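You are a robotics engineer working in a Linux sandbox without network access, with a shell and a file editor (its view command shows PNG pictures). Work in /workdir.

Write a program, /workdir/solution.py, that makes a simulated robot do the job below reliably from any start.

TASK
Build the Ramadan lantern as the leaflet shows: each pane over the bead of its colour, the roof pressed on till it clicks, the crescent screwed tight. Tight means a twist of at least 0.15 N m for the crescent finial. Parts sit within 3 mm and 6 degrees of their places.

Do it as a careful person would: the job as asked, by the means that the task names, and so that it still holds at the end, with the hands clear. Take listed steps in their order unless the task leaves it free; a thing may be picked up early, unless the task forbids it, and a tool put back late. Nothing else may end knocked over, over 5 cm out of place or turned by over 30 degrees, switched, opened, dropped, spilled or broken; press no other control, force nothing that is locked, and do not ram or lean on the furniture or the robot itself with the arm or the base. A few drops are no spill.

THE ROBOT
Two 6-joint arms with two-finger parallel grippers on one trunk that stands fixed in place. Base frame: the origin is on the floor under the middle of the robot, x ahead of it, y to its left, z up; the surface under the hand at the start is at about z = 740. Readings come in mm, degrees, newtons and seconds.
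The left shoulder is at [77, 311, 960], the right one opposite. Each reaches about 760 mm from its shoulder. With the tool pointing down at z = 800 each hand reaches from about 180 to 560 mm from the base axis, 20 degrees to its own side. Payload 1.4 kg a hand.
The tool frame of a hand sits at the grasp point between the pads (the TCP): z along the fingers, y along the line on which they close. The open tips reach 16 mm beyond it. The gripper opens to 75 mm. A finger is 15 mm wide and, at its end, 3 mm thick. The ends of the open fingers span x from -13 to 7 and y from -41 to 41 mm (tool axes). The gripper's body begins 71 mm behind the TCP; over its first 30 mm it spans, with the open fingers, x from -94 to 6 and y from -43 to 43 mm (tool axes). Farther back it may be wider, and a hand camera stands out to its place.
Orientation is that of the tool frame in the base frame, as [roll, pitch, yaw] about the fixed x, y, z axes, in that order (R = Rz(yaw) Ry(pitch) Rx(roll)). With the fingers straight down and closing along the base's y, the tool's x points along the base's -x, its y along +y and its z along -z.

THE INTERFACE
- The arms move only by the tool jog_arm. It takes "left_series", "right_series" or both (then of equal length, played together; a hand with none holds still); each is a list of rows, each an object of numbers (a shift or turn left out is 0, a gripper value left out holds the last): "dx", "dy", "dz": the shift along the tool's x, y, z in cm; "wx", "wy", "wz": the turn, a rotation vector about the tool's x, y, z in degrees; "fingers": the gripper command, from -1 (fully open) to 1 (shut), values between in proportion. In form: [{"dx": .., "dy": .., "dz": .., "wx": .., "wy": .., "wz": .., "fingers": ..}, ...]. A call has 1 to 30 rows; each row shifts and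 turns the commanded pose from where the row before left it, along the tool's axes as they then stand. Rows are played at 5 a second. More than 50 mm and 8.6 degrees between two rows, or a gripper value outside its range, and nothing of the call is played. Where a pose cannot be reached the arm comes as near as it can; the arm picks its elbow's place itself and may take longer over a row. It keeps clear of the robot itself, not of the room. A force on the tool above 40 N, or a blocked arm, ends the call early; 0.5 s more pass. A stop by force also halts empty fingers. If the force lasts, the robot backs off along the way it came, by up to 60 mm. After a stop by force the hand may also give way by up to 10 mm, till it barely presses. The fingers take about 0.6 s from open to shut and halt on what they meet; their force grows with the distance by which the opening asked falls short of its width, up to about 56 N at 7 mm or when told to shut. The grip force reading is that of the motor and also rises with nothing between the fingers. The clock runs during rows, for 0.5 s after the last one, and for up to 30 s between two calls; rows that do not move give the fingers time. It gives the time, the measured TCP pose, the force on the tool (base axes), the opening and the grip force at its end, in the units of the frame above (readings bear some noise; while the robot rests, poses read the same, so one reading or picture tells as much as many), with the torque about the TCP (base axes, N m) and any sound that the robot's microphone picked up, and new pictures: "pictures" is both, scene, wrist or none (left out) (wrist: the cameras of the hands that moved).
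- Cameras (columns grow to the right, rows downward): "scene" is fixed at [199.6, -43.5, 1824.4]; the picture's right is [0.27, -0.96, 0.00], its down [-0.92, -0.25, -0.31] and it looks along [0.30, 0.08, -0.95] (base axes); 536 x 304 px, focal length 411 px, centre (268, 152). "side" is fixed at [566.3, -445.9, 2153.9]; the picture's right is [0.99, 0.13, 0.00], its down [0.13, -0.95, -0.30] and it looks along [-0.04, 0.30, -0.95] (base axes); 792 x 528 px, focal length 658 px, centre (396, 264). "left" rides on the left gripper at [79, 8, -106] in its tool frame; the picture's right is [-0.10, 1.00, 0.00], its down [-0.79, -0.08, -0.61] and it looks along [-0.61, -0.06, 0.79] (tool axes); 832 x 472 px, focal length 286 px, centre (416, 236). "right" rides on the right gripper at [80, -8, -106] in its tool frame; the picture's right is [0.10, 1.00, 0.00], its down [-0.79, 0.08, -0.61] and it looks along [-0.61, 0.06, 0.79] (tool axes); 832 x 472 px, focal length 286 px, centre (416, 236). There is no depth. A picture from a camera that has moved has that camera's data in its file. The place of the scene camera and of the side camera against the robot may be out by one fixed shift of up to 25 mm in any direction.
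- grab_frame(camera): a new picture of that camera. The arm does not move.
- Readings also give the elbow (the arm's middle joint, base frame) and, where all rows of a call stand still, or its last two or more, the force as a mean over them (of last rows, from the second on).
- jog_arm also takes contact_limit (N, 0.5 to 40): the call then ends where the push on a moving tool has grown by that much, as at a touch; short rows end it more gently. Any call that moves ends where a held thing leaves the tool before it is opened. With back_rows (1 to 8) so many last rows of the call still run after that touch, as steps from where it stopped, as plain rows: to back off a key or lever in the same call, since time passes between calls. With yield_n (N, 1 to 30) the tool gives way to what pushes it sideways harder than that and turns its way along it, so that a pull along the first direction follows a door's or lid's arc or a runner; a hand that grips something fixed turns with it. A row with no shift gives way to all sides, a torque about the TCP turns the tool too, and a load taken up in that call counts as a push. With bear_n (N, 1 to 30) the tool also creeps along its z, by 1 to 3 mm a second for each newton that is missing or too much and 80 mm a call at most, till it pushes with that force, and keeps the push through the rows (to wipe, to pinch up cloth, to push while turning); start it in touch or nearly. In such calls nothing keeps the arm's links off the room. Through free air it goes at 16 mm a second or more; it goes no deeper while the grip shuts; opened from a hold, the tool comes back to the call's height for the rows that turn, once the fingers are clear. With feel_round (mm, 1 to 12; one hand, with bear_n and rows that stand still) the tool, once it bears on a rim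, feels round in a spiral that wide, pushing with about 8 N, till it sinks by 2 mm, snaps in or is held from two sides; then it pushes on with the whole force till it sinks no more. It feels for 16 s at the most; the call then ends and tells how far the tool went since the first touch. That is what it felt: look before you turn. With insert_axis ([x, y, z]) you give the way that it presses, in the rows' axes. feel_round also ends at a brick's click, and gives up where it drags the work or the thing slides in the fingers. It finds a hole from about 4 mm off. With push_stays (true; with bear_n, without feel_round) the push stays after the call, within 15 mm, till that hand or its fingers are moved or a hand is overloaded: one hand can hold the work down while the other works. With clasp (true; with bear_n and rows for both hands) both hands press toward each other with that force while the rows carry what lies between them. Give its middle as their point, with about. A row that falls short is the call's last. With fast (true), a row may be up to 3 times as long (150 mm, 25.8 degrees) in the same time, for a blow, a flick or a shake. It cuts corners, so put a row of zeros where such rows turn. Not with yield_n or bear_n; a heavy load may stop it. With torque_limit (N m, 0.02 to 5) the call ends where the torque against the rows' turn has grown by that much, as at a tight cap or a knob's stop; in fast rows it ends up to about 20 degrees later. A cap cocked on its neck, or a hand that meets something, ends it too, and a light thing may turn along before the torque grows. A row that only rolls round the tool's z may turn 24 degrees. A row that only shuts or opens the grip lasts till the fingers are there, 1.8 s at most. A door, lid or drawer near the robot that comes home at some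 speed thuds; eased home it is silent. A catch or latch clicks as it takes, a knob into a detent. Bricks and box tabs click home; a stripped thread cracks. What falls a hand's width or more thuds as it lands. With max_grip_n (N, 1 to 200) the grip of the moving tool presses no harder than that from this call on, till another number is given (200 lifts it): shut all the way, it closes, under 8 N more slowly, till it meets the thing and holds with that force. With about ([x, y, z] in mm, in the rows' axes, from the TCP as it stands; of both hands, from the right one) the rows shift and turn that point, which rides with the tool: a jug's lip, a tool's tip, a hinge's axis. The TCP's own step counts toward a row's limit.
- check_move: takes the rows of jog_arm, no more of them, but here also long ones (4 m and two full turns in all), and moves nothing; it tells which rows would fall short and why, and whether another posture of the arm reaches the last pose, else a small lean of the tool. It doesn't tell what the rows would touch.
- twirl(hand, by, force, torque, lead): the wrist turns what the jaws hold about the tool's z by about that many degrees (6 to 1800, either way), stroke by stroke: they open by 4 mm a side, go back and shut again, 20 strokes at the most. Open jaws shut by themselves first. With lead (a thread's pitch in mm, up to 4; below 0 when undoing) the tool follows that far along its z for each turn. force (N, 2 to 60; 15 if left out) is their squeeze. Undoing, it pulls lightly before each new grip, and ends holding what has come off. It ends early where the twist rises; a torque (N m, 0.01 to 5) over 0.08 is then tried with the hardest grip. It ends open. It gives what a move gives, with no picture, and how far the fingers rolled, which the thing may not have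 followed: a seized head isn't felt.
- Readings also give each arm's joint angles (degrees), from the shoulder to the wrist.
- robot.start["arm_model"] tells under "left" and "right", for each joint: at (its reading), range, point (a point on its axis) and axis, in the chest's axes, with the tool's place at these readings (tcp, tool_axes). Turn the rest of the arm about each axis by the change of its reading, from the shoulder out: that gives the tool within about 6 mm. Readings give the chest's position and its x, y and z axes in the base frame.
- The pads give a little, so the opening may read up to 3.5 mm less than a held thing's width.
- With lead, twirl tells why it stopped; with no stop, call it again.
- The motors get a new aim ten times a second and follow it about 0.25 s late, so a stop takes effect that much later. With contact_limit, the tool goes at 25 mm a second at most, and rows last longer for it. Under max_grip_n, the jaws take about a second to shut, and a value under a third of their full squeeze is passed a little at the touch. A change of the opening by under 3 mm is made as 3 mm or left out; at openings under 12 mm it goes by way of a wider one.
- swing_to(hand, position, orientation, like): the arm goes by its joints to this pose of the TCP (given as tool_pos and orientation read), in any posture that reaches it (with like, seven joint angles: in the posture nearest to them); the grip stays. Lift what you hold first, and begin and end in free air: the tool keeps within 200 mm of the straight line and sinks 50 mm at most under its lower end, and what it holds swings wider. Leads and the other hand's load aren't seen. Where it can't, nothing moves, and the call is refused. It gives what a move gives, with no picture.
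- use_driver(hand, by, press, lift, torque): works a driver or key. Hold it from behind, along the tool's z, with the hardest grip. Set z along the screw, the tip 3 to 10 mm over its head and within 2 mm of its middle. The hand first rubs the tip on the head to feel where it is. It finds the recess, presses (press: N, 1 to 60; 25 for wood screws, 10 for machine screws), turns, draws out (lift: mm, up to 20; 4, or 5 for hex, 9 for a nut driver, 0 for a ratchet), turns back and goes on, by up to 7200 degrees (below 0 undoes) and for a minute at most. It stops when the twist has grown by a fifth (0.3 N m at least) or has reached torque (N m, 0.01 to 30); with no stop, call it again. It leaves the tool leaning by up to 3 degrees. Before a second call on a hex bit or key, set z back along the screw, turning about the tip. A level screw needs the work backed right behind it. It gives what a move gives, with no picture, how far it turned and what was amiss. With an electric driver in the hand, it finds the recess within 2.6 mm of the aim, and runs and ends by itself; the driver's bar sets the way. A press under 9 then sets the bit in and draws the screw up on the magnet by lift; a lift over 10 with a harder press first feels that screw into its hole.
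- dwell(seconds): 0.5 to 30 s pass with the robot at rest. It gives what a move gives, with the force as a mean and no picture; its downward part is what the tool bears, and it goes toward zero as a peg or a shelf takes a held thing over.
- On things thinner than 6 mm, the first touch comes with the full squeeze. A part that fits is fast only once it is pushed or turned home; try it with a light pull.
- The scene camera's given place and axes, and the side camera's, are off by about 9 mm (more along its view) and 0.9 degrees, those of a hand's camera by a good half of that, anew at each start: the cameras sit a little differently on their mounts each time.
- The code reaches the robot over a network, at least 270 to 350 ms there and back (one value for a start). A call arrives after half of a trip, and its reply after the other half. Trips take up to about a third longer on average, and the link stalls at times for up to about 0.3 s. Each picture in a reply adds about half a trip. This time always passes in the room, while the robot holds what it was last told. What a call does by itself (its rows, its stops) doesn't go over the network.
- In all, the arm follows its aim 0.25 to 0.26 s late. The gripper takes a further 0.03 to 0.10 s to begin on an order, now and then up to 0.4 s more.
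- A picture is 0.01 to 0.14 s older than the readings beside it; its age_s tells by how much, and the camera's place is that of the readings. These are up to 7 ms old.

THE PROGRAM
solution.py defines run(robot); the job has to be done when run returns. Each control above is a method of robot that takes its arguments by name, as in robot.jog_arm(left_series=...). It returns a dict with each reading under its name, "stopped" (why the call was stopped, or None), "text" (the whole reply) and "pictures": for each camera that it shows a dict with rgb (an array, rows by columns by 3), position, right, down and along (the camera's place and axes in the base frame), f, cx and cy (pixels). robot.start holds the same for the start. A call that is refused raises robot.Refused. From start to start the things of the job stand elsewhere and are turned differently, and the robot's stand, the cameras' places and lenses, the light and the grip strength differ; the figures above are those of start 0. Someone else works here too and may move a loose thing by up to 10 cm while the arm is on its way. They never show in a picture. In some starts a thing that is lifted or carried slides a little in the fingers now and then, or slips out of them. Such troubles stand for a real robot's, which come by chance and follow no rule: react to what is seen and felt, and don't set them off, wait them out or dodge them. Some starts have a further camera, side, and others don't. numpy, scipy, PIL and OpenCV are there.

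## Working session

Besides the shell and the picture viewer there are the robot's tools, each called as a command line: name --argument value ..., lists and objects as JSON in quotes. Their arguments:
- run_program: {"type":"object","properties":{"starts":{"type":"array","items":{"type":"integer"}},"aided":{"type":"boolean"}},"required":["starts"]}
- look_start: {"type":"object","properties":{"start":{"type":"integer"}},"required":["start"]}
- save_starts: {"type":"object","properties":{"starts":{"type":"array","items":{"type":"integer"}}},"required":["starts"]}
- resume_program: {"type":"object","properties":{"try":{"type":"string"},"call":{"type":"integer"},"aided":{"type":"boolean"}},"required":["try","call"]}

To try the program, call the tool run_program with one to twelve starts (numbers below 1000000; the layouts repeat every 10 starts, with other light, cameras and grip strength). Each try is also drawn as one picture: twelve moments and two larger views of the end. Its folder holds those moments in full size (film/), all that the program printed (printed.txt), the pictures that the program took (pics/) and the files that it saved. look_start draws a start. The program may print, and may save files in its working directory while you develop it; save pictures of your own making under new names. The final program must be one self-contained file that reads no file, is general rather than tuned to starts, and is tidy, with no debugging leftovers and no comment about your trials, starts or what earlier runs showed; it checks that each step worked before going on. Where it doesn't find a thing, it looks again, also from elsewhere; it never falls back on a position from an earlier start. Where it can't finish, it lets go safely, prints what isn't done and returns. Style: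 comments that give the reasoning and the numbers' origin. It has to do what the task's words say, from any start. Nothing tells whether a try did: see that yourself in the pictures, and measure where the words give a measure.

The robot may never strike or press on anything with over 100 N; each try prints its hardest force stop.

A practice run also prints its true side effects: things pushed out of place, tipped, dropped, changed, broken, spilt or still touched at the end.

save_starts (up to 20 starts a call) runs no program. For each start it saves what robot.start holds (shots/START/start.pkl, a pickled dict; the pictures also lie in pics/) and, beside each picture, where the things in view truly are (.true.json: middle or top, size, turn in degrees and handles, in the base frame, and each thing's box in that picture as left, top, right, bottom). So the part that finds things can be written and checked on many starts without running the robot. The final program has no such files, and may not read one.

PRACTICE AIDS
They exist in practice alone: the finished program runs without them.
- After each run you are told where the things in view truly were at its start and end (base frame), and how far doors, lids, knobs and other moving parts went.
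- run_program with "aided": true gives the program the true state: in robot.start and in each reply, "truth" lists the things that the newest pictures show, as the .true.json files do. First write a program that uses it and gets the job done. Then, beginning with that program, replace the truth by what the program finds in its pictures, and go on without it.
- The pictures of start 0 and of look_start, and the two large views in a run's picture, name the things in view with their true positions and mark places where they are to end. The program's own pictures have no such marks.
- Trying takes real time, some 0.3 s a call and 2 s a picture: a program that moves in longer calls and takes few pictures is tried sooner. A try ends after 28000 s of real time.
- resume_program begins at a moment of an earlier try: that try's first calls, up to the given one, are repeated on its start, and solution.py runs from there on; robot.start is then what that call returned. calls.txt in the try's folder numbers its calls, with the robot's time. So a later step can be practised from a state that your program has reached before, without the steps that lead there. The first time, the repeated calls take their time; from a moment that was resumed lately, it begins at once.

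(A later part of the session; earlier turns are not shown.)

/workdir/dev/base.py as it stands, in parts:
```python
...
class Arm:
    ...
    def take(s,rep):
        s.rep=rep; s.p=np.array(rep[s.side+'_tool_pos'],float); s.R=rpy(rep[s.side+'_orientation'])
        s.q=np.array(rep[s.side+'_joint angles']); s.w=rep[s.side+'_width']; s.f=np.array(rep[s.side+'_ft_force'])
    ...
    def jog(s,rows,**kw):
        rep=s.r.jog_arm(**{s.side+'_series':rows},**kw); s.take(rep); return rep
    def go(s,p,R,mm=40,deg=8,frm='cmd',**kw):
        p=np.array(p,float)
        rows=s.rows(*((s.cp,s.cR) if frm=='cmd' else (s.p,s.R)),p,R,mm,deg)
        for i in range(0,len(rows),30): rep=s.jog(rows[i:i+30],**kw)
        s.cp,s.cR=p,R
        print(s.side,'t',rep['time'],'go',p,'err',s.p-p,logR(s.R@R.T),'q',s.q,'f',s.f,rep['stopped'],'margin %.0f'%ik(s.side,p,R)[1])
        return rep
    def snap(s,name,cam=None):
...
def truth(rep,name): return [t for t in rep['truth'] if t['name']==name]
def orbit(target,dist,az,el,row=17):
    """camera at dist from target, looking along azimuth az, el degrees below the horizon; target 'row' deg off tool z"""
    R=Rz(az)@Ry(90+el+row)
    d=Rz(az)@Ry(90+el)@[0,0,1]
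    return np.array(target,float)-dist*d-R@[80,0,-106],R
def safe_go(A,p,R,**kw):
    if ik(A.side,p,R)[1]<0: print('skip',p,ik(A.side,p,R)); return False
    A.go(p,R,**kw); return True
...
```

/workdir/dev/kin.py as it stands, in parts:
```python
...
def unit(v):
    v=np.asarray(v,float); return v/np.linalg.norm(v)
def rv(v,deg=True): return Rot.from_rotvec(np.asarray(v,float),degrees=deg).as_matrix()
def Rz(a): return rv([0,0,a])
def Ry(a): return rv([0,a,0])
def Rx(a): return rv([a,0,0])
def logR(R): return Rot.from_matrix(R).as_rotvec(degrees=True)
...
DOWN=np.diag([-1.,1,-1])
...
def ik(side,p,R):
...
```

View /workdir/pics/m.png

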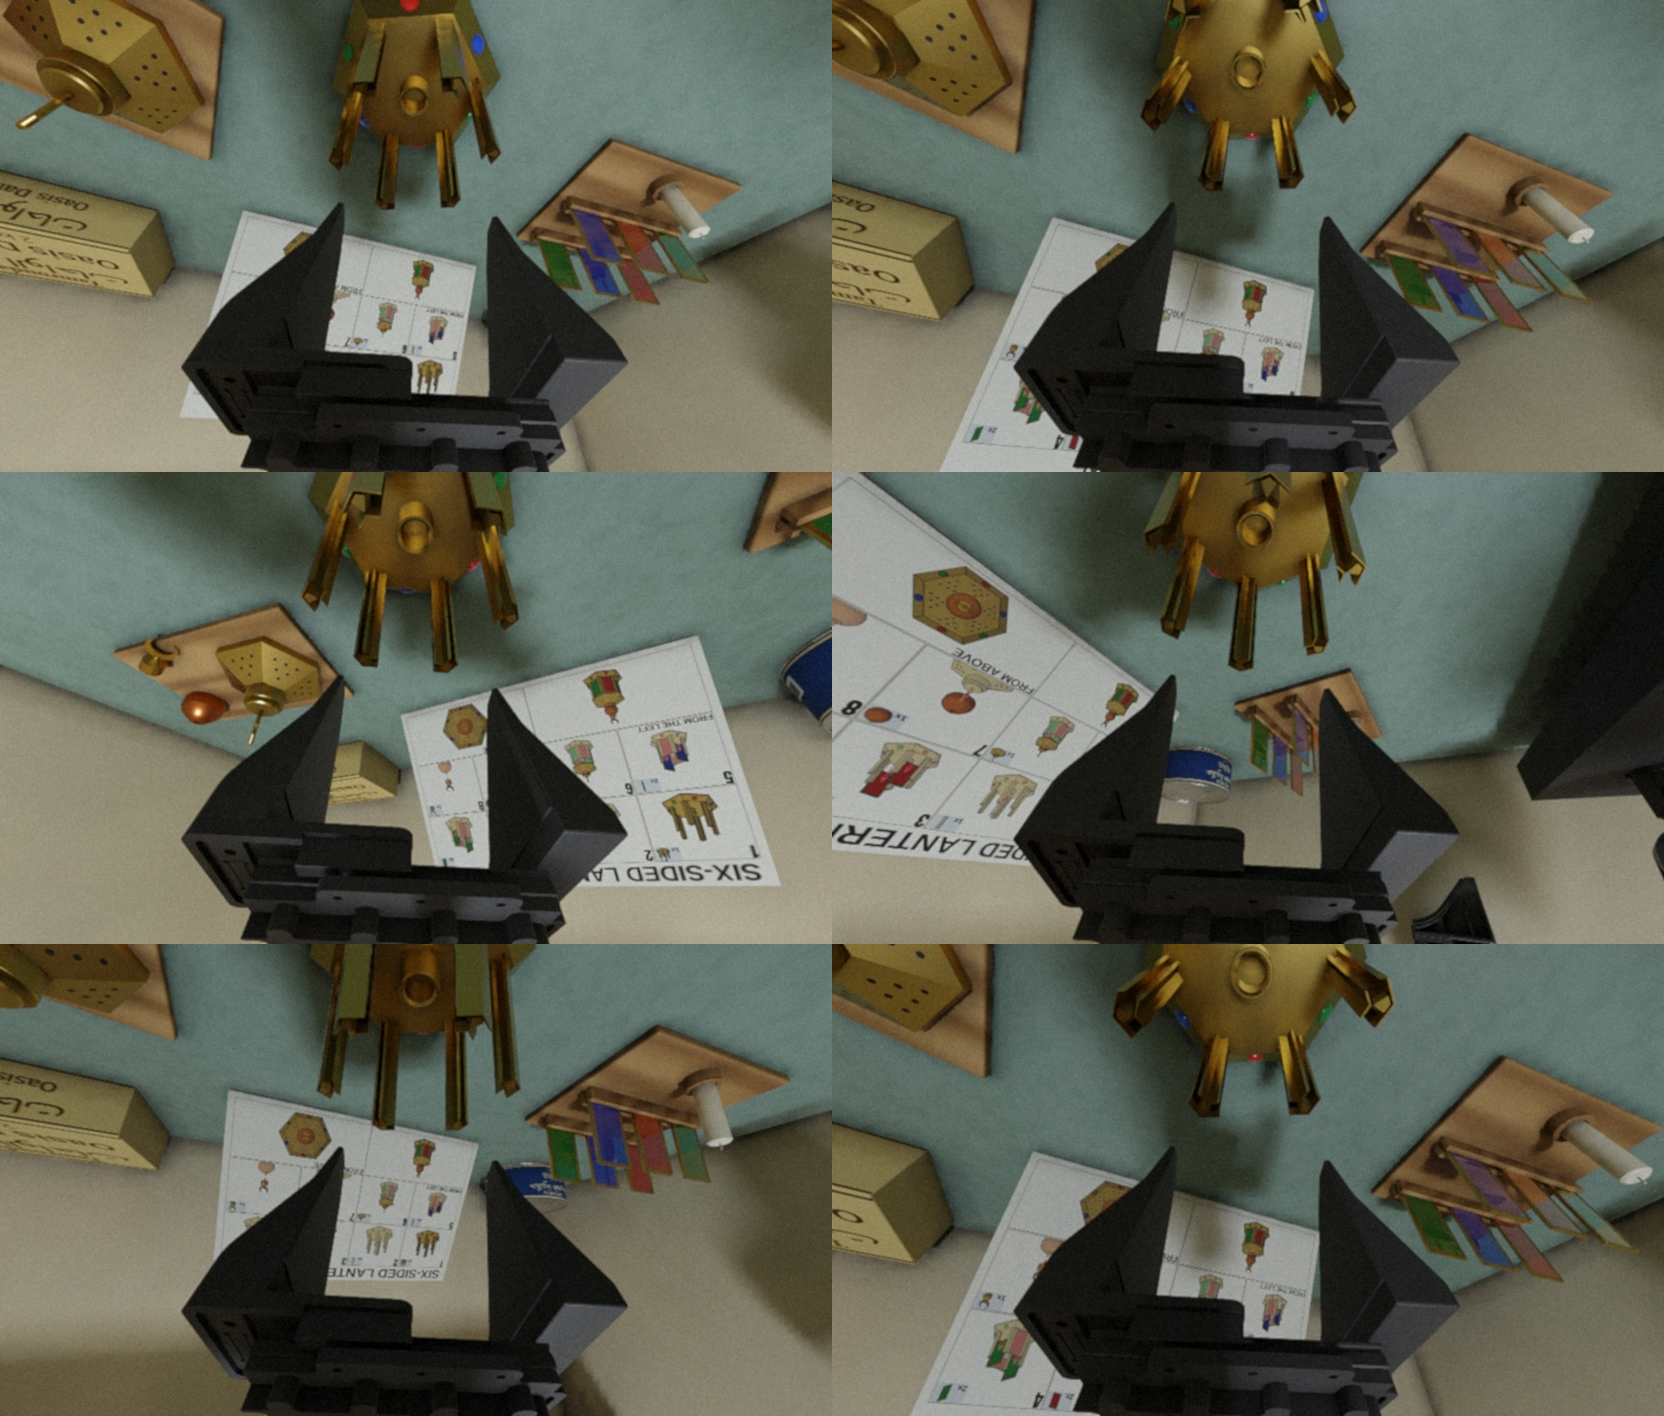

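```bash
cd /workdir; cat > dev/crop.py <<'E'
import sys,pickle
from PIL import Image
def load(f):
    if f.endswith('.pkl'):
        r=pickle.load(open(f,'rb')); return Image.fromarray(list(r['pictures'].values())[0]['rgb'])
    return Image.open(f).convert('RGB')
# crop.py out scale ncol gamma file:x0,y0,x1,y1 ...
out=sys.argv[1]; sc=float(sys.argv[2]); nc=int(sys.argv[3]); gam=float(sys.argv[4]); ims=[]
for a in sys.argv[5:]:
    f,_,b=a.partition(':'); im=load(f)
    if b: im=im.crop(tuple(map(int,b.split(','))))
    im=im.point(lambda v:int(255*(v/255)**gam))
    ims.append(im.resize((int(im.width*sc),int(im.height*sc)),Image.BICUBIC))
w=max(i.width for i in ims); h=max(i.height for i in ims)
W=Image.new('RGB',(w*nc,h*((len(ims)+nc-1)//nc)))
for k,i in enumerate(ims): W.paste(i,((k%nc)*w,(k//nc)*h))
W.save(out)
E
R=runs/006_start27; python3 dev/crop.py pics/m.png 1.6 2 0.7 $R/frame2.pkl:170,0,660,320 $R/frame4.pkl:170,0,660,320 $R/frame5.pkl:170,0,660,320 $R/frame8.pkl:170,0,660,320
```

```text
(no output)
```

View /workdir/pics/m.png

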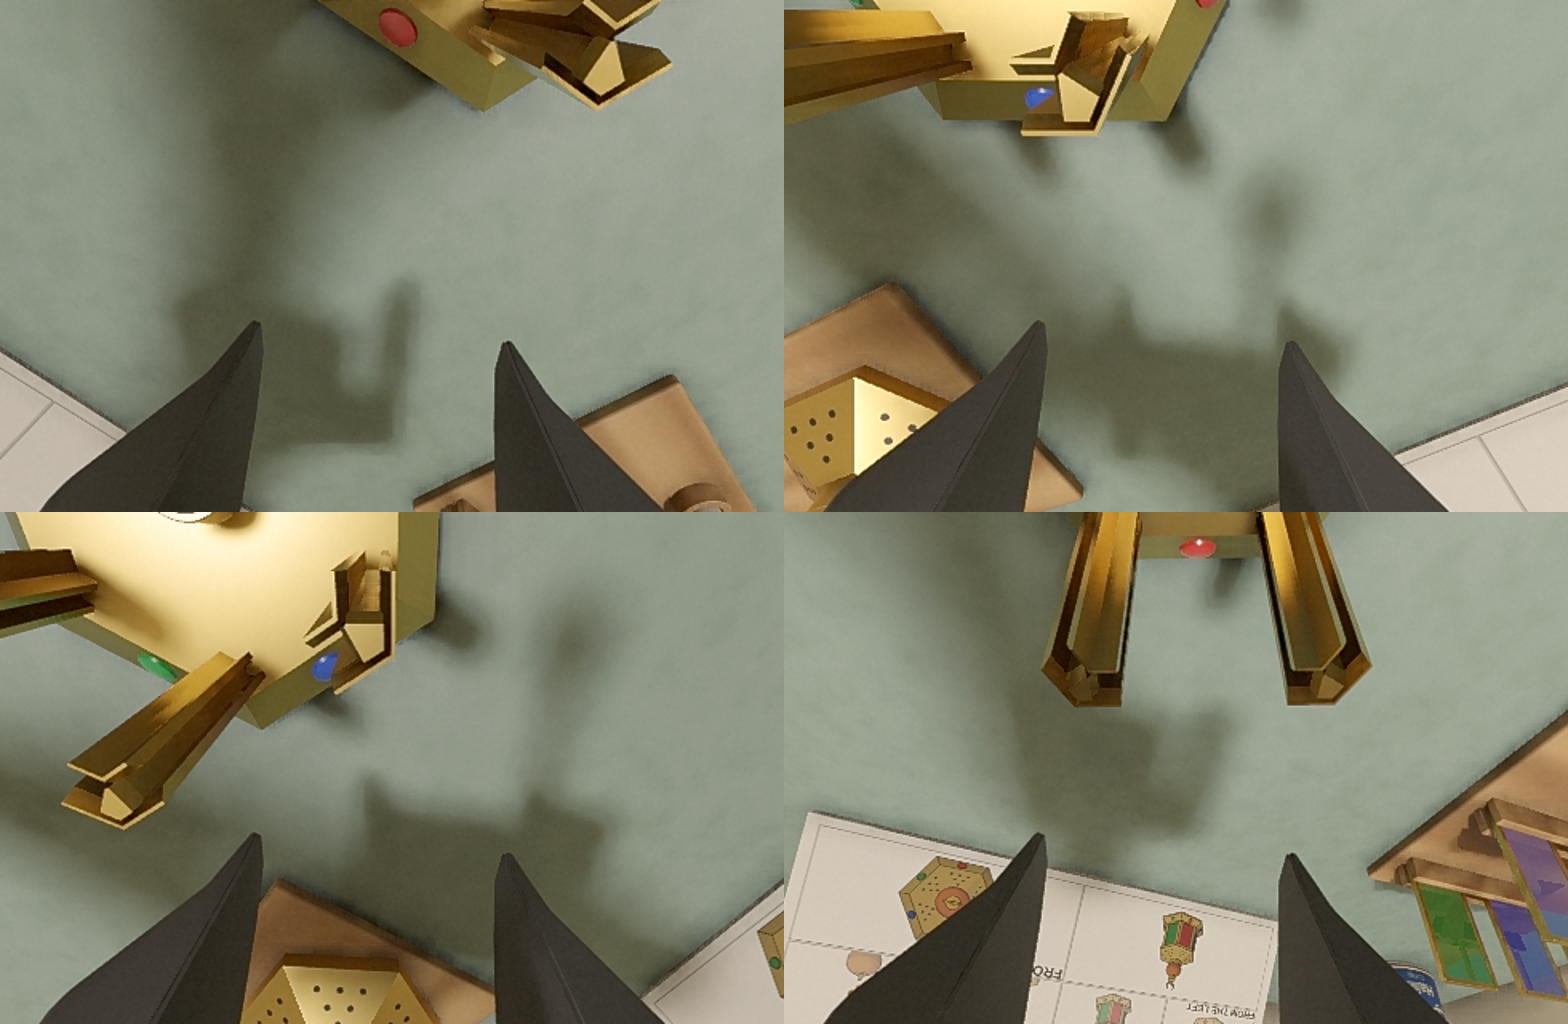

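```bash
cd /workdir; python3 - <<'E'
import pickle,glob
for k in range(13):
    try: r=pickle.load(open(f'runs/006_start27/frame{k}.pkl','rb'))
    except: continue
    print(k,[ (t['centre'],t['yaw'],t['tilt']) for t in r['truth'] if t['name']=='lantern frame'], r['pictures']['right']['position'], r['right_tool_pos'])
E
```

```text
Traceback (most recent call last):
  File "<stdin>", line 5, in <module>
KeyError: 'right_tool_pos'
```

```bash
cd /workdir; python3 - <<'E'
import pickle,glob
for k in range(13):
    try: r=pickle.load(open(f'runs/006_start27/frame{k}.pkl','rb'))
    except: continue
    print(k,[ (t['centre'],t['yaw'],t['tilt']) for t in r['truth'] if t['name']=='lantern frame'], r['pictures']['right']['position'], list(r))
E
```

```text
2 [([365.0, -171.0, 804.0], 115.0, 0)] [ 432.7 -151.2  959.2] ['stopped', 'text', 'taken', 'truth', 'pictures']
3 [([365.0, -171.0, 804.0], 115.0, 0)] [ 429.3 -162.6  954.4] ['stopped', 'text', 'taken', 'truth', 'pictures']
4 [([365.0, -171.0, 804.0], 115.0, 0)] [ 423.6 -166.   951.8] ['stopped', 'text', 'taken', 'truth', 'pictures']
5 [([365.0, -171.0, 804.0], 115.0, 0)] [ 417.6 -165.6  953.8] ['stopped', 'text', 'taken', 'truth', 'pictures']
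6 [([365.0, -171.0, 804.0], 115.0, 0)] [ 421.2 -179.7  998.4] ['stopped', 'text', 'taken', 'truth', 'pictures']
8 [([365.0, -171.0, 804.0], 115.0, 0)] [ 358.4 -189.1  970.3] ['stopped', 'text', 'taken', 'truth', 'pictures']
9 [([365.0, -171.0, 804.0], 115.0, 0)] [ 323.4 -202.3  929.6] ['stopped', 'text', 'taken', 'truth', 'pictures']
10 [([365.0, -171.0, 804.0], 115.0, 0)] [ 301.8 -210.6  884.5] ['stopped', 'text', 'taken', 'truth', 'pictures']
11 [([365.0, -171.0, 804.0], 115.0, 0)] [ 224.5 -242.1  858.5] ['stopped', 'text', 'taken', 'truth', 'pictures']
12 [([336.0, -182.0, 804.0], 116.0, 0)] [ 196.1 -253.3  844.2] ['stopped', 'text', 'taken', 'truth', 'pictures']
```

```bash
cd /workdir/dev && python3 - <<'E'
s=open('base.py').read()
s=s.replace("""        rep=s.r.jog_arm(**{s.side+'_series':rows},**kw); s.take(rep); return rep""","""        rep=s.r.jog_arm(**{s.side+'_series':rows},**kw); s.take(rep); return rep
    def shot(s,name):
        rep=s.jog([{}],pictures='wrist'); rep['pictures']={s.side:rep['pictures'][s.side]}
        pickle.dump(rep,open(f'{name}.pkl','wb')); return rep""")
s=s.replace("""        s.cp,s.cR=p,R
""","""        s.cp,s.cR=p,R
        if rep['stopped'] and 'now the measured' in rep['stopped']: s.cp,s.cR=s.p.copy(),s.R.copy()
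""")
open('base.py','w').write(s)
E
cat > ex4.py <<'E'
def run(robot):
    L,Rr=Arm(robot,'left'),Arm(robot,'right')
    Rr.go([440,-150,910],Rz(22)@Ry(175)); rep=Rr.shot('first')
    Rr.go([440,-150,895],Rz(22)@Ry(175)); rep=Rr.shot('first')
    t=truth(rep,'lantern frame'); print(t)
    F=np.array(t[0]['centre'])*[1,1,0]
    k=0
    for az,pitch,r,z in [(22,180,85,895),(22,180,95,850),(52,180,95,850),(82,180,95,850),(-8,180,95,850),(-38,180,95,850),(-68,180,95,850),(-68,190,85,895),(22,185,50,930),(22,165,10,930),(22,150,-20,920),(-10,150,-20,920),(-40,160,0,920),(70,160,0,920),(22,140,-40,900),(22,130,-75,880)]:
        p=F+Rz(az)@[r,0,z]; R=Rz(az)@Ry(pitch)
        if safe_go(Rr,p,R): Rr.shot(f'frame{k}')
        k+=1
    Rr.go([300,-300,930],Ry(150))
    k=0
    for T,views in [([505,-421,790],[(220,-15,60,22),(200,-15,30,24),(200,-35,15,24)]),([504,-575,773],[(170,-30,50,22),(150,-40,30,24)]),([410,-515,761],[(150,-30,70,24),(140,-60,45,24),(140,0,45,24),(140,-90,60,24)])]:
        for dist,az,el,row in views:
            p,R=orbit(T,dist,az,el,row)
            if ik('right',p,R)[1]<0: print('skip',p); k+=1; continue
            Rr.go(Rr.cp*[1,1,0]+[0,0,950],Rr.cR); Rr.go(p*[1,1,0]+[0,0,950],R)
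            Rr.go(p,R); Rr.shot(f'part{k}'); k+=1
    Rr.go(Rr.cp*[1,1,0]+[0,0,920],Rr.cR);Rr.go([300,-450,980],DOWN)
    k=0
    for T,views in [([477,208,810],[(220,0,55,22),(200,-40,55,22),(200,0,70,22),(200,-80,60,22),(200,50,60,22)]),([412,203,790],[(170,0,45,22)])]:
        for dist,az,el,row in views:
            if safe_go(L,*orbit(T,dist,az,el,row)): L.shot(f'pane{k}')
            k+=1
E
cat kin.py base.py ex4.py > ../solution.py
```

```text
(no output)
```

run_program --starts '[27]' --aided true

```text
start 27: the program ran to its end; ended at 134 s after 81 calls; force stops 0; side effects: none; picture: runs/007_start27/film.png
truly, at the start (base frame, mm): lantern frame middle [420.0, -155.0, 804.0], turned 116.0 degrees; tall wax candle middle [412.0, 203.0, 795.0], turned -86.0 degrees; red pane middle [477.0, 208.0, 803.0], turned -86.0 degrees; green pane middle [472.0, 284.0, 803.0], turned -86.0 degrees; blue pane middle [483.0, 132.0, 803.0], turned -86.0 degrees; red pane middle [545.0, 289.0, 803.0], turned -86.0 degrees; green pane middle [555.0, 137.0, 803.0], turned -86.0 degrees; blue pane middle [550.0, 213.0, 803.0], turned -86.0 degrees; copper dome middle [504.0, -575.0, 773.0], turned 171.0 degrees; lantern roof middle [505.0, -422.0, 808.0], turned -101.0 degrees; crescent finial middle [410.0, -515.0, 761.0], turned -166.0 degrees; pane board middle [482.0, 208.0, 756.0], turned -86.0 degrees; roof board middle [496.0, -473.0, 746.0], turned -101.0 degrees
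truly, at the end (base frame, mm): lantern frame middle [421.0, -155.0, 804.0], turned 116.0 degrees; tall wax candle middle [412.0, 203.0, 795.0], turned -86.0 degrees; red pane middle [477.0, 208.0, 803.0], turned -86.0 degrees; green pane middle [472.0, 284.0, 803.0], turned -86.0 degrees; blue pane middle [483.0, 132.0, 803.0], turned -86.0 degrees; red pane middle [545.0, 289.0, 803.0], turned -86.0 degrees; green pane middle [555.0, 137.0, 803.0], turned -86.0 degrees; blue pane middle [550.0, 213.0, 803.0], turned -86.0 degrees; copper dome middle [504.0, -575.0, 773.0], turned 171.0 degrees; lantern roof middle [505.0, -422.0, 808.0], turned -101.0 degrees; crescent finial middle [410.0, -515.0, 761.0], turned -166.0 degrees; pane board middle [482.0, 208.0, 756.0], turned -86.0 degrees; roof board middle [496.0, -473.0, 746.0], turned -101.0 degrees; large halva tin middle [825.0, 310.0, 785.0], turned -90.0 degrees
 margin -18
right t 87.3 go [ 416.8 -526.8  950. ] err [ 9.1 -2.7 -6.3] [-3.7 -5.8 -1.6] q [-30.7  20.7   0.   89.5  44.7 100.8  29. ] f [ 2.3 -0.9  0.1] None margin 32
right t 89.1 go [ 416.8 -526.8  789.7] err [ 29.  -15.    4.4] [-4.2 -6.9 -1.7] q [-30.8  36.3   0.  102.6  14.7 100.7  29.1] f [ 0.8 -0.5  1. ] None margin 65
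right t 92.1 go [ 416.8 -526.8  950. ] err [  7.1  -0.7 -10.9] [-3.7 -5.7 -1.7] q [-30.6  20.3   0.   91.1  43.6 101.   29.3] f [-0.5  0.7 -1.9] None margin 32
right t 94.6 go [ 423.7 -515.   950. ] err [ 8.7 -1.5 -3.1] [-4.5 -6.7 -1.9] q [-31.2  19.3   0.   91.   43.2  80.3 -27.8] f [-2.8  4.4 -2.7] None margin 32
right t 96.4 go [ 423.7 -515.   789.7] err [ 26.8 -12.6   4. ] [-4.6 -6.7 -1.7] q [-31.2  35.7   0.  103.8  13.9  80.4 -28. ] f [-1.3  0.4  2. ] None margin 64
right t 99.5 go [ 423.7 -515.   950. ] err [  7.9  -0.4 -10.9] [-3.9 -5.6 -1.8] q [-31.1  20.3   0.   91.2  43.2  80.5 -27.8] f [-0.8  0.1 -1.5] None margin 32
right t 102.7 go [ 410.  -535.6  950. ] err [ 9.   0.2 -1.6] [-4.3 -6.9 -1.5] q [-36.3  30.1   0.   73.   65.3  94.4  55. ] f [-1.1  1.   0. ] None margin 10
right t 104.5 go [ 410.  -535.6  785.2] err [ 30.2 -16.2   4. ] [-4.5 -7.1 -1.5] q [-36.4  44.8   0.   86.2  37.1  94.3  54.9] f [ 1.1 -0.4  1.1] None margin 43
right t 107.3 go [ 410.  -535.6  920. ] err [ 10.6  -0.2 -10.7] [-3.5 -6.  -1.6] q [-36.3  32.3   0.   78.5  58.9  94.4  55.3] f [-0.5 -0.4 -2.6] None margin 17
right t 110.6 go [ 300. -450.  980.] err [ 11.1   0.1 -24.2] [-4.5 -6.5 -2.5] q [-26.6   6.1   0.  103.1  63.1  91.3 -24.1] f [ 3.  -1.9  1.7] None margin 12
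left t 112.9 go [452.6 208.  904.9] err [-0.3  0.8  3. ] [-0.1  0.  -0.3] q [12.9 27.7  0.  85.5 54.1 92.7 12.3] f [-4.3  2.3 -0.2] None margin 34
left t 115.9 go [467.1 216.3 888.5] err [-0.1 -0.5  3.9] [ 0.2 -0.5  0.5] q [ 12.2  31.1   0.   83.9  53.   84.3 -26.8] f [-4.3  1.5 -0.9] None margin 35
left t 119.2 go [484.8 208.  889.2] err [-0.9 -1.9  3.9] [-0.2 -0.5 -0.4] q [11.2 53.2  0.  47.4 80.9 89.5 10.8] f [-8.2  1.1 -0.9] None margin 7
left t 123.4 go [476.  213.9 889.4] err [ 1.5  1.4 -4.5] [0.5 0.7 0.5] q [ 14.   38.3   0.   74.   65.1  83.  -65.2] f [ 4.1 -0.8  0.3] None margin 23
left t 128.8 go [473.1 203.4 889.4] err [ 0.9 -2.1 -4.1] [-0.2  0.3 -0.7] q [10.9 37.9  0.  74.6 63.8 96.7 60. ] f [ 3.6 -1.7 -0.4] None margin 24
left t 132.2 go [406.8 203.  843.9] err [ 0.2  3.3 -1.8] [0.5 0.6 0.5] q [ 16.4  16.7   0.  118.5  23.4  96.8  15.5] f [ 2.   0.  -0.1] None margin 56
```

```bash
cd /workdir; grep -n "margin -" runs/007_start27/printed.txt | cut -c1-250; grep skip runs/007_start27/printed.txt | cut -c1-50; R=runs/007_start27; python3 dev/crop.py pics/m.png 1.3 3 0.7 $R/frame{3,5,6,9,10,12,13,14,15}.pkl:216,0,616,270; ls $R
```

```text
31:right t 68.3 go [ 503.6 -574.8  950. ] err [-2.   6.6 -1.8] [-0.3 -0.4 -0.2] q [-31.2  61.8   0.   17.3  82.4  89.8  -1. ] f [ 2.1 -0.4 -0.5] None margin -8
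33:right t 73.2 go [ 503.6 -574.8  950. ] err [-1.7  5.1  4.1] [-0.8 -1.2 -0.2] q [-31.4  60.8   0.   17.9  81.8  89.7  -1.1] f [-0.5  1.4  0.9] None margin -8
37:right t 81.0 go [ 428.3 -525.6  950. ] err [ 9.8 -1.8  0.9] [-5.  -6.7 -1.8] q [-30.7  50.6   0.   37.8  87.3  91.    1. ] f [ 1.2 -1.4  1.3] None margin -18
39:right t 85.5 go [ 428.3 -525.6  950. ] err [ 8.8 -1.5 -7.6] [-4.2 -5.5 -1.7] q [-30.8  51.8   0.   37.8  87.5  90.9   0.9] f [ 4.1 -1.6 -0.4] None margin -18
skip [ 498.8 -123.2  895. ] (array([22. , 70.6,  0
skip [ 508.1 -119.4  850. ] (array([22. , 75.6,  0
skip [ 466.4 -136.3  930. ] (array([ 22. ,  67. , 
calls.txt
film
film.png
first.pkl
frame10.pkl
frame11.pkl
frame12.pkl
frame13.pkl
frame14.pkl
frame15.pkl
frame2.pkl
frame3.pkl
frame4.pkl
frame5.pkl
frame6.pkl
frame7.pkl
frame9.pkl
pane0.pkl
pane1.pkl
pane2.pkl
pane3.pkl
pane4.pkl
pane5.pkl
part0.pkl
part1.pkl
part2.pkl
part3.pkl
part4.pkl
part5.pkl
part6.pkl
part7.pkl
part8.pkl
pics
printed.txt
solution.py
```

View /workdir/pics/m.png

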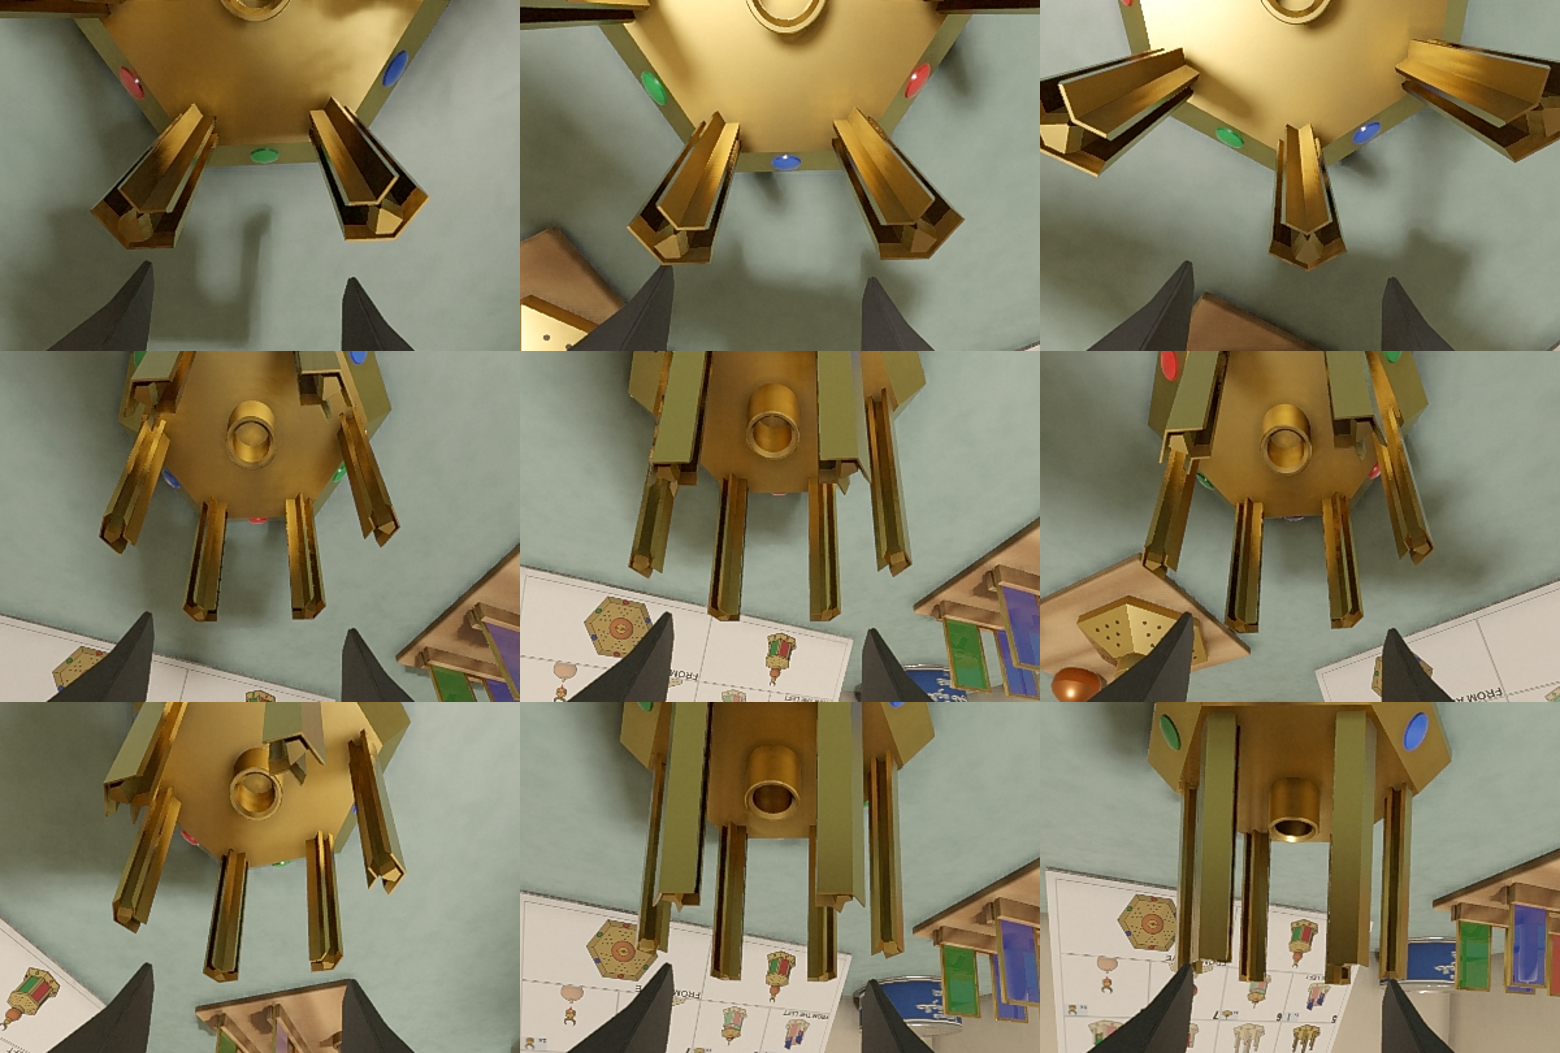

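```bash
cd /workdir; R=runs/007_start27; python3 dev/crop.py pics/m.png 6 3 0.6 $R/frame3.pkl:280,125,366,200 $R/frame5.pkl:475,135,561,210 $R/frame6.pkl:380,140,466,215 runs/006_start27/frame4.pkl:300,10,386,85 $R/frame13.pkl:380,0,466,75 $R/frame14.pkl:420,110,506,185
```

```text
(no output)
```

View /workdir/pics/m.png

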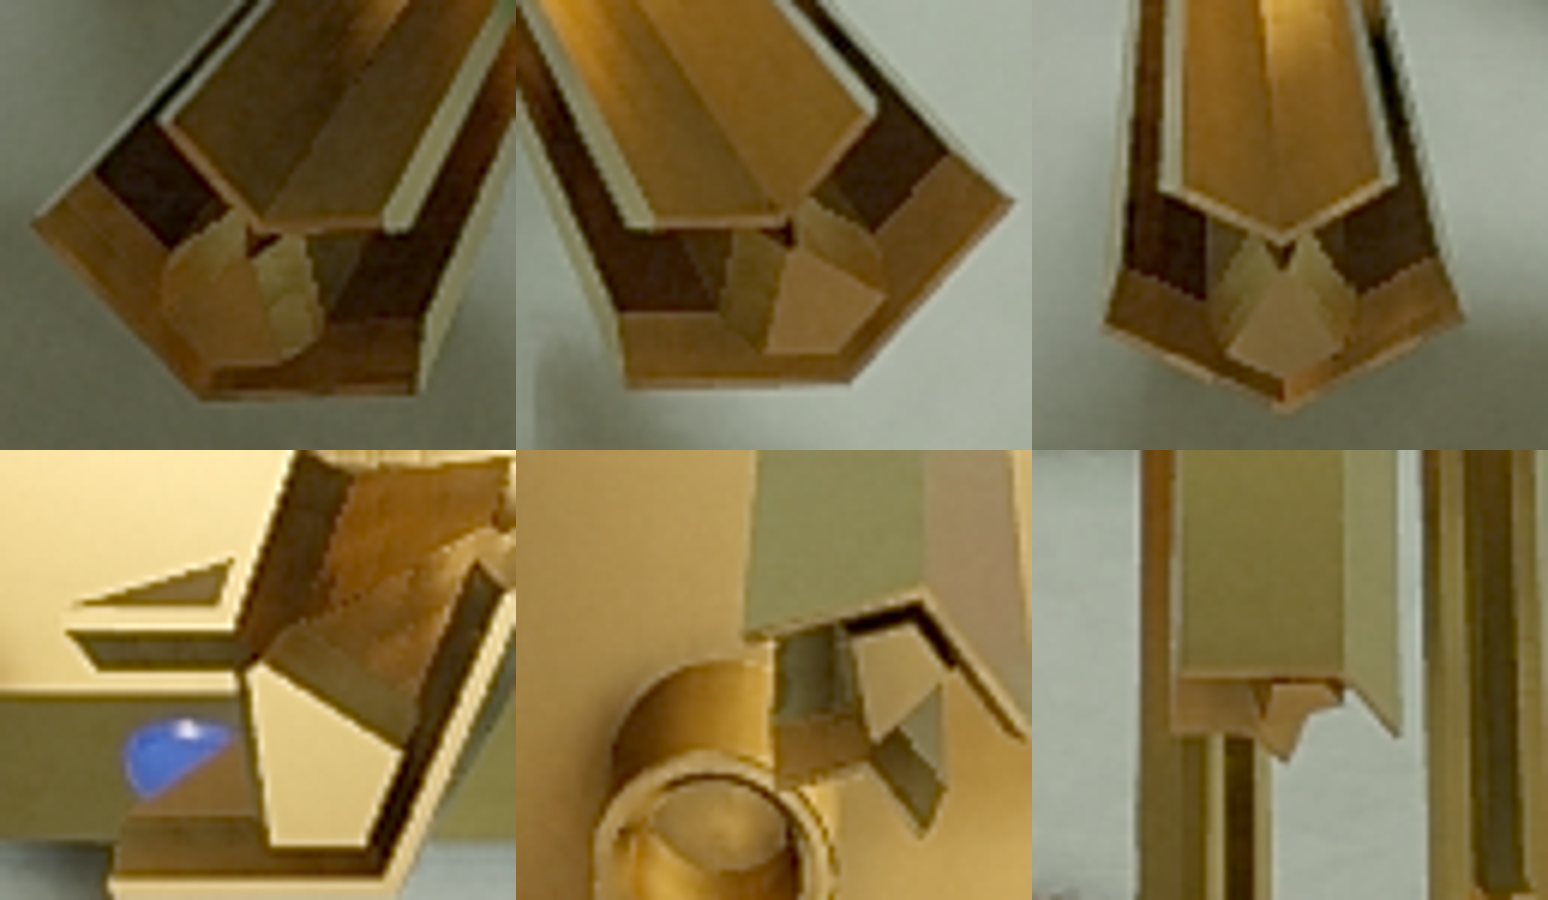

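```bash
cd /workdir/dev && cat > vis0.py <<'E'
import cv2, pickle, glob
from scipy.spatial import ConvexHull
from scipy.optimize import least_squares
def T_(R=np.eye(3),p=(0,0,0)):
    T=np.eye(4); T[:3,:3]=R; T[:3,3]=p; return T
def inv(T): return T_(T[:3,:3].T,-T[:3,:3].T@T[:3,3])
def app(T,P): return np.asarray(P,float)@T[:3,:3].T+T[:3,3]
def twist(x): return T_(rv(x[3:]),x[:3])
class Pic:
    def __init__(s,d):
        s.rgb=d['rgb']; s.f=d['f']; s.c=np.array([d['cx']-.5,d['cy']-.5])
        U,_,V=np.linalg.svd(np.c_[d['right'],d['down'],d['along']]); s.T=T_(U@V,d['position'])
        g=np.log(cv2.GaussianBlur(s.rgb.astype(np.float32),(0,0),.6)+18)
        s.feat=np.dstack([g.mean(2),(g[...,0]-g[...,1])*1.4,((g[...,0]+g[...,1])/2-g[...,2])*1.2])
        s.blind=np.zeros(s.rgb.shape[:2],np.uint8)
    def px(s,Pc): return Pc[...,:2]/Pc[...,2:]*s.f+s.c
class Model:
    def __init__(s): s.P=[];s.D=[];s.solids=[];s.lathes=[];s.tag=[]
    def line(s,a,b,step=3,n=None,tag=0):
        a,b=np.array(a,float),np.array(b,float); n=n or max(1,round(np.linalg.norm(b-a)/step))
        for i in range(n): s.P.append(a+(b-a)*(i+.5)/n); s.D.append(unit(b-a)); s.tag.append(tag)
    def circle(s,c,r,n,R=np.eye(3),tag=0):
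        for a in np.arange(n)*2*np.pi/n:
            s.P.append(c+R@[r*np.cos(a),r*np.sin(a),0]); s.D.append(R@[-np.sin(a),np.cos(a),0]); s.tag.append(tag)
    def solid(s,V):
        e=ConvexHull(np.array(V,float)).equations
        s.solids.append(e[np.unique(e.round(4),axis=0,return_index=True)[1]])
    def limb(s,a,b,n,tag=0):
        a,b=np.array(a,float),np.array(b,float); d=unit(b-a)
        for i in range(n): s.lathes.append([*(a+(b-a)*(i+.5)/n),*d,tag])
    def points(s,eye):
        P,D,tag=np.array(s.P).reshape(-1,3),np.array(s.D).reshape(-1,3),np.array(s.tag,int)
        ok=np.ones(len(P),bool)
        if s.lathes:
            r,z,dr,dz,tg=np.array(s.lathes).T
            c=(r+dr/dz*(eye[2]-z))/np.hypot(eye[0],eye[1]); o=abs(c)<1
            for sg in (1,-1):
                a=np.arctan2(eye[1],eye[0])+sg*np.arccos(np.clip(c,-1,1))
                P=np.r_[P,np.c_[r*np.cos(a),r*np.sin(a),z]]; D=np.r_[D,np.c_[dr*np.cos(a),dr*np.sin(a),dz]]; ok=np.r_[ok,o]; tag=np.r_[tag,tg.astype(int)]
        return P,D,ok,tag
    def hidden(s,eye,P,shrink=.25):
        h=np.zeros(len(P),bool); d=P-eye
        for e in s.solids:
            a=e[:,:3]@eye+e[:,3]+shrink; b=d@e[:,:3].T; b[b==0]=1e-9; t=-a/b
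            h|=np.where(b<0,t,0).max(1)<np.minimum(np.where(b>0,t,1).min(1),1)
        return h
def project(pic,T,P,D):
    Pc=app(T,P); u=pic.px(Pc); d=pic.px(Pc+.1*D@T[:3,:3].T)-u; l=np.linalg.norm(d,axis=1)+1e-9
    return Pc,u,np.c_[-d[:,1],d[:,0]]/l[:,None],l*Pc[:,2]/pic.f/.1
def seen(pic,T,model):
    eye=inv(T)[:3,3]; P,D,ok,tag=model.points(eye); Pc,u,n,l=project(pic,T,P,D); H,W=pic.blind.shape
    ok&=(Pc[:,2]>15)&(u[:,0]>2)&(u[:,0]<W-3)&(u[:,1]>2)&(u[:,1]<H-3)&(l>.15)
    i=np.flatnonzero(ok); i=i[pic.blind[u[i,1].astype(int),u[i,0].astype(int)]==0]
    i=i[~model.hidden(eye,P[i])]
    return i,P[i],D[i],u[i],n[i]
def peaks(pic,u,n,reach,K=4):
    s=np.arange(-reach-1,reach+1.01,.5); t=np.c_[n[:,1],-n[:,0]]; prof=0
    for k in (-1.5,0,1.5):
        q=(u[:,None]+s[None,:,None]*n[:,None]+k*t[:,None]).astype(np.float32)
        prof=prof+cv2.remap(pic.feat,q[...,0],q[...,1],cv2.INTER_CUBIC,borderMode=cv2.BORDER_REPLICATE)/3
    g=np.linalg.norm(prof[:,2:]-prof[:,:-2],axis=2); a,b,c=g[:,:-2],g[:,1:-1],g[:,2:]
    top=np.where((b>a)&(b>=c),b,0); j=np.argsort(-top,1)[:,:K]; tk=lambda x:np.take_along_axis(x,j,1)
    pos=s[2:-2][j]+.25*tk(a-c)/np.minimum(tk(a-2*b+c),-1e-6)
    st=tk(top); return pos,st**2/(st**2+.07**2)
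def fit(pic,T,model,sig=(6,4,2.5,1.5,1,.8),prior=(20,20,20,6,6,6)):
    T0=T.copy(); W0=np.diag(1/np.array(prior,float)**2); x=np.zeros(6)
    for sg in sig:
        i,P,D,u,n=seen(pic,T,model)
        if len(i)<8: return T,0,None
        pos,st=peaks(pic,u,n,max(3,round(2.5*sg)))
        c=P.mean(0)
        for it in range(5):
            Pc=app(T,P); r=((pic.px(Pc)-u)*n).sum(1)
            w=st*np.exp(-.5*((pos-r[:,None])/sg)**2); S=w.sum(1); e=(w*pos).sum(1)/(S+1e-9)-r; w=S/(S+.2)
            g=np.c_[n,-(n*Pc[:,:2]).sum(1)/Pc[:,2]]*(pic.f/Pc[:,2:])@T[:3,:3]
            J=np.c_[g,np.cross(P,g)*np.pi/180]; d=inv(T0)@T; x=np.r_[d[:3,3],logR(d[:3,:3])]
            Hs=J.T@(J*w[:,None])/sg**2/4+W0
            T=T@twist(np.linalg.solve(Hs,J.T@(w*e)/sg**2/4-W0@x))
    return T,w.mean(),dict(i=i,u=u+n*(e+r)[:,None],n=n,w=w,H=Hs,e=e)
def overlay(pic,T,model,box=None,sc=3,img=None,col=(0,255,255)):
    i,P,D,u,n=seen(pic,T,model)
    if box is None: box=(*np.maximum(u.min(0)-15,0).astype(int),*(u.max(0)+15).astype(int))
    if img is None: img=cv2.resize((255*(pic.rgb[box[1]:box[3],box[0]:box[2]]/255.)**.7).astype(np.uint8),None,fx=sc,fy=sc,interpolation=cv2.INTER_CUBIC)
    for a,b in zip(u,n):
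        q=(a-box[:2]+.5)*sc-.5; t=np.array([b[1],-b[0]])*1.5
        cv2.line(img,tuple(((q-t)*16).astype(int)),tuple(((q+t)*16).astype(int)),col,1,cv2.LINE_AA,4)
    return img
def sheet(ims,nc,out):
    w=max(i.shape[1] for i in ims); h=max(i.shape[0] for i in ims); W=np.zeros((h*((len(ims)+nc-1)//nc),w*nc,3),np.uint8)
    for k,i in enumerate(ims): W[(k//nc)*h:(k//nc)*h+i.shape[0],(k%nc)*w:(k%nc)*w+i.shape[1]]=i
    cv2.imwrite(out,W[...,::-1])
def loadpic(f):
    r=pickle.load(open(f,'rb')); side,d=list(r['pictures'].items())[0]; p=Pic(d); p.rep=r; p.side=side
    dark=(cv2.GaussianBlur(p.rgb,(0,0),1.5).astype(int)); m=((dark.max(2)<85)&(dark.max(2)-dark.min(2)<14)).astype(np.uint8); m[:180]=0
    p.blind=cv2.dilate(cv2.morphologyEx(m,cv2.MORPH_OPEN,np.ones((3,3))),np.ones((7,7))); p.blind[345:,150:680]=1
    return p
def tpose(rep,name,dz,near=None):
    ts=[t for t in rep['truth'] if t['name']==name]
    if not ts: return None
    t=ts[0] if near is None else min(ts,key=lambda t:np.linalg.norm(np.array(t['centre'][:2])-near))
    return T_(Rz(t['yaw']),np.array(t['centre'])-[0,0,dz])
def bundle(make,par,free,pics,Ts,rounds=4,sig=(2,1.2,.8)):
    for rd in range(rounds):
        m=make(par); obs=[]
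        for k,p in enumerate(pics):
            Ts[k],sc,o=fit(p,Ts[k],m,sig=sig); o['sc']=sc; obs.append(o)
        ms=[make({**par,f:par[f]+.02}) for f in free]; A=np.eye(len(free))*.05; b=np.zeros(len(free))
        for p,T,o in zip(pics,Ts,obs):
            eye=inv(T)[:3,3]; P=m.points(eye)[0][o['i']]; res=lambda T,P:((p.px(app(T,P))-o['u'])*o['n']).sum(1)
            r=res(T,P); Jp=np.array([(res(T@twist(np.eye(6)[j]*.01),P)-r)/.01 for j in range(6)]).T
            Jq=np.array([(res(T,mm.points(eye)[0][o['i']])-r)/.02 for mm in ms]).T; w=o['w'][:,None]
            Jq=Jq-Jp@np.linalg.solve(Jp.T@(w*Jp)+1e-4*np.eye(6),Jp.T@(w*Jq)); A+=Jq.T@(w*Jq); b-=Jq.T@(o['w']*r)
        for f,d in zip(free,np.linalg.solve(A,b)): par[f]+=float(np.clip(1.3*d,-1.5,1.5))
    print({k:round(v,2) for k,v in par.items()},'scores',np.round([o['sc'] for o in obs],2))
    return par
E
cat > geo_frame.py <<'E'
exec(open('kin.py').read()); exec(open('vis0.py').read())
np.set_printoptions(precision=2,suppress=True,linewidth=200)
t30=math.tan(math.pi/6)
def make(p):
    g=type('g',(),p); m=Model()
    m.solid([Rz(60*k)@[a*t30,a,z] for k in range(6) for a,z in ((75,0),(75,g.h0),(g.A1,g.H1))])
    for k in range(6):
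        R=Rz(60*k); L=lambda a,b,n:m.line(R@a,R@b,n=n)
        L([-75*t30,75,g.h0],[75*t30,75,g.h0],20); L([-g.A1*t30,g.A1,g.H1],[g.A1*t30,g.A1,g.H1],14)
        L([75*t30,75,g.h0],[g.A1*t30,g.A1,g.H1],5); L([g.Ao*t30,g.Ao,g.H1],[g.Ao*t30,g.Ao,128],16); L([g.Ai*t30,g.Ai,g.H1],[g.Ai*t30,g.Ai,g.Hi],8)
        sl=math.degrees(math.atan2(g.H1-g.h0,75-g.A1)); m.circle(R@[0,g.Ab,g.Hb],g.rb,12,R@Rx(-sl))
        for s in (1,-1):
            for A,sg,so,H in ((g.Ao,-1,g.so,128),(g.Ai,1,g.si,g.Hi)):
                prof=[(A,g.H1),(A,H),(A+sg*g.t2,H),(A+sg*g.t,H-g.hc),(A+sg*g.t,g.H1)]
                m.solid([R@[s*x,a,z] for a,z in prof for x in (so,a*t30)])
                L([s*so,A,g.H1],[s*so,A,H],16); L([s*so,A+sg*g.t,g.H1],[s*so,A+sg*g.t,H-g.hc],16)
                L([s*so,A,H],[s*A*t30,A,H],4); L([s*so,A+sg*g.t,H-g.hc],[s*g.sc,A+sg*g.t,H-g.hc],2)
                L([s*so,A,g.H1],[s*A*t30,A,g.H1],2)
            a,b=g.Ai+g.t,g.Ao-g.t
            m.solid([R@[s*x,y,z] for y in (a,b) for x,z in ((g.sc,g.H1),(g.sc,128-g.hc),(y*t30,g.H1),(y*t30,128))])
    m.circle(np.array([0,0,g.Hs]),g.rs,20); m.circle(np.array([0,0,g.Hs]),g.ri,20); m.circle(np.array([0,0,g.H1]),g.rs,20); m.limb((g.rs,g.H1),(g.rs,g.Hs),5)
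    m.solid([Rz(a)@[g.rs,0,z] for a in range(0,360,20) for z in (g.H1,g.Hs)])
    return m
par=dict(h0=1,A1=61,H1=22,Ao=57.4,Ai=46.6,Hi=128,so=19,si=19,t=3,t2=.8,hc=6,sc=26.3,Ab=68.5,Hb=12,rb=7,Hs=44,rs=13,ri=11)
fs=sorted(glob.glob('../runs/007_start27/frame*.pkl'))
pics=[loadpic(f) for f in fs]; Ts=[inv(p.T)@tpose(p.rep,'lantern frame',64) for p in pics]
if __name__=='__main__':
    m=make(par); ims=[]
    for k in range(len(pics)):
        T0=Ts[k]; Ts[k],sc,o=fit(pics[k],Ts[k],m,sig=(12,9,6,4,3,2,1.5)); d=inv(T0)@Ts[k]; print(fs[k][-12:],round(sc,2),d[:3,3],logR(d[:3,:3]))
    pickle.dump(Ts,open('Ts.pkl','wb'))
    sheet([overlay(pics[k],Ts[k],m,(256,0,576,230),2.4) for k in (0,4,7,9)],2,'../pics/m.png')
E
python3 geo_frame.py
```

```text
/frame10.pkl 0.76 [-8.59  2.04 -2.94] [1.09 1.33 2.9 ]
/frame11.pkl 0.77 [-9.8   7.45 -2.7 ] [2.31 1.23 3.08]
/frame12.pkl 0.78 [-7.94 12.96  0.54] [2.79 0.94 2.42]
/frame13.pkl 0.77 [-3.73 -2.77 -1.56] [0.89 0.04 2.79]
/frame14.pkl 0.77 [-8.46  1.31 -4.51] [1.47 1.42 3.6 ]
/frame15.pkl 0.77 [-8.02  0.83 -5.73] [1.85 2.3  2.73]
7/frame2.pkl 0.7 [-7.41 -5.38 -0.12] [1.22 0.33 3.77]
7/frame3.pkl 0.68 [-2.06 -5.09 -3.89] [0.55 0.46 0.41]
7/frame4.pkl 0.69 [-10.67   4.86   1.65] [ 1.82 -0.1   3.27]
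7/frame5.pkl 0.66 [-5.34 10.9   2.75] [1.86 0.03 1.65]
7/frame6.pkl 0.7 [-1.66 13.3  -2.7 ] [ 1.03 -0.68  3.65]
7/frame7.pkl 0.75 [ 0.63 13.64  0.34] [ 1.67 -1.27  3.55]
7/frame9.pkl 0.78 [-8.03  3.2  -0.76] [1.39 0.51 2.79]
```

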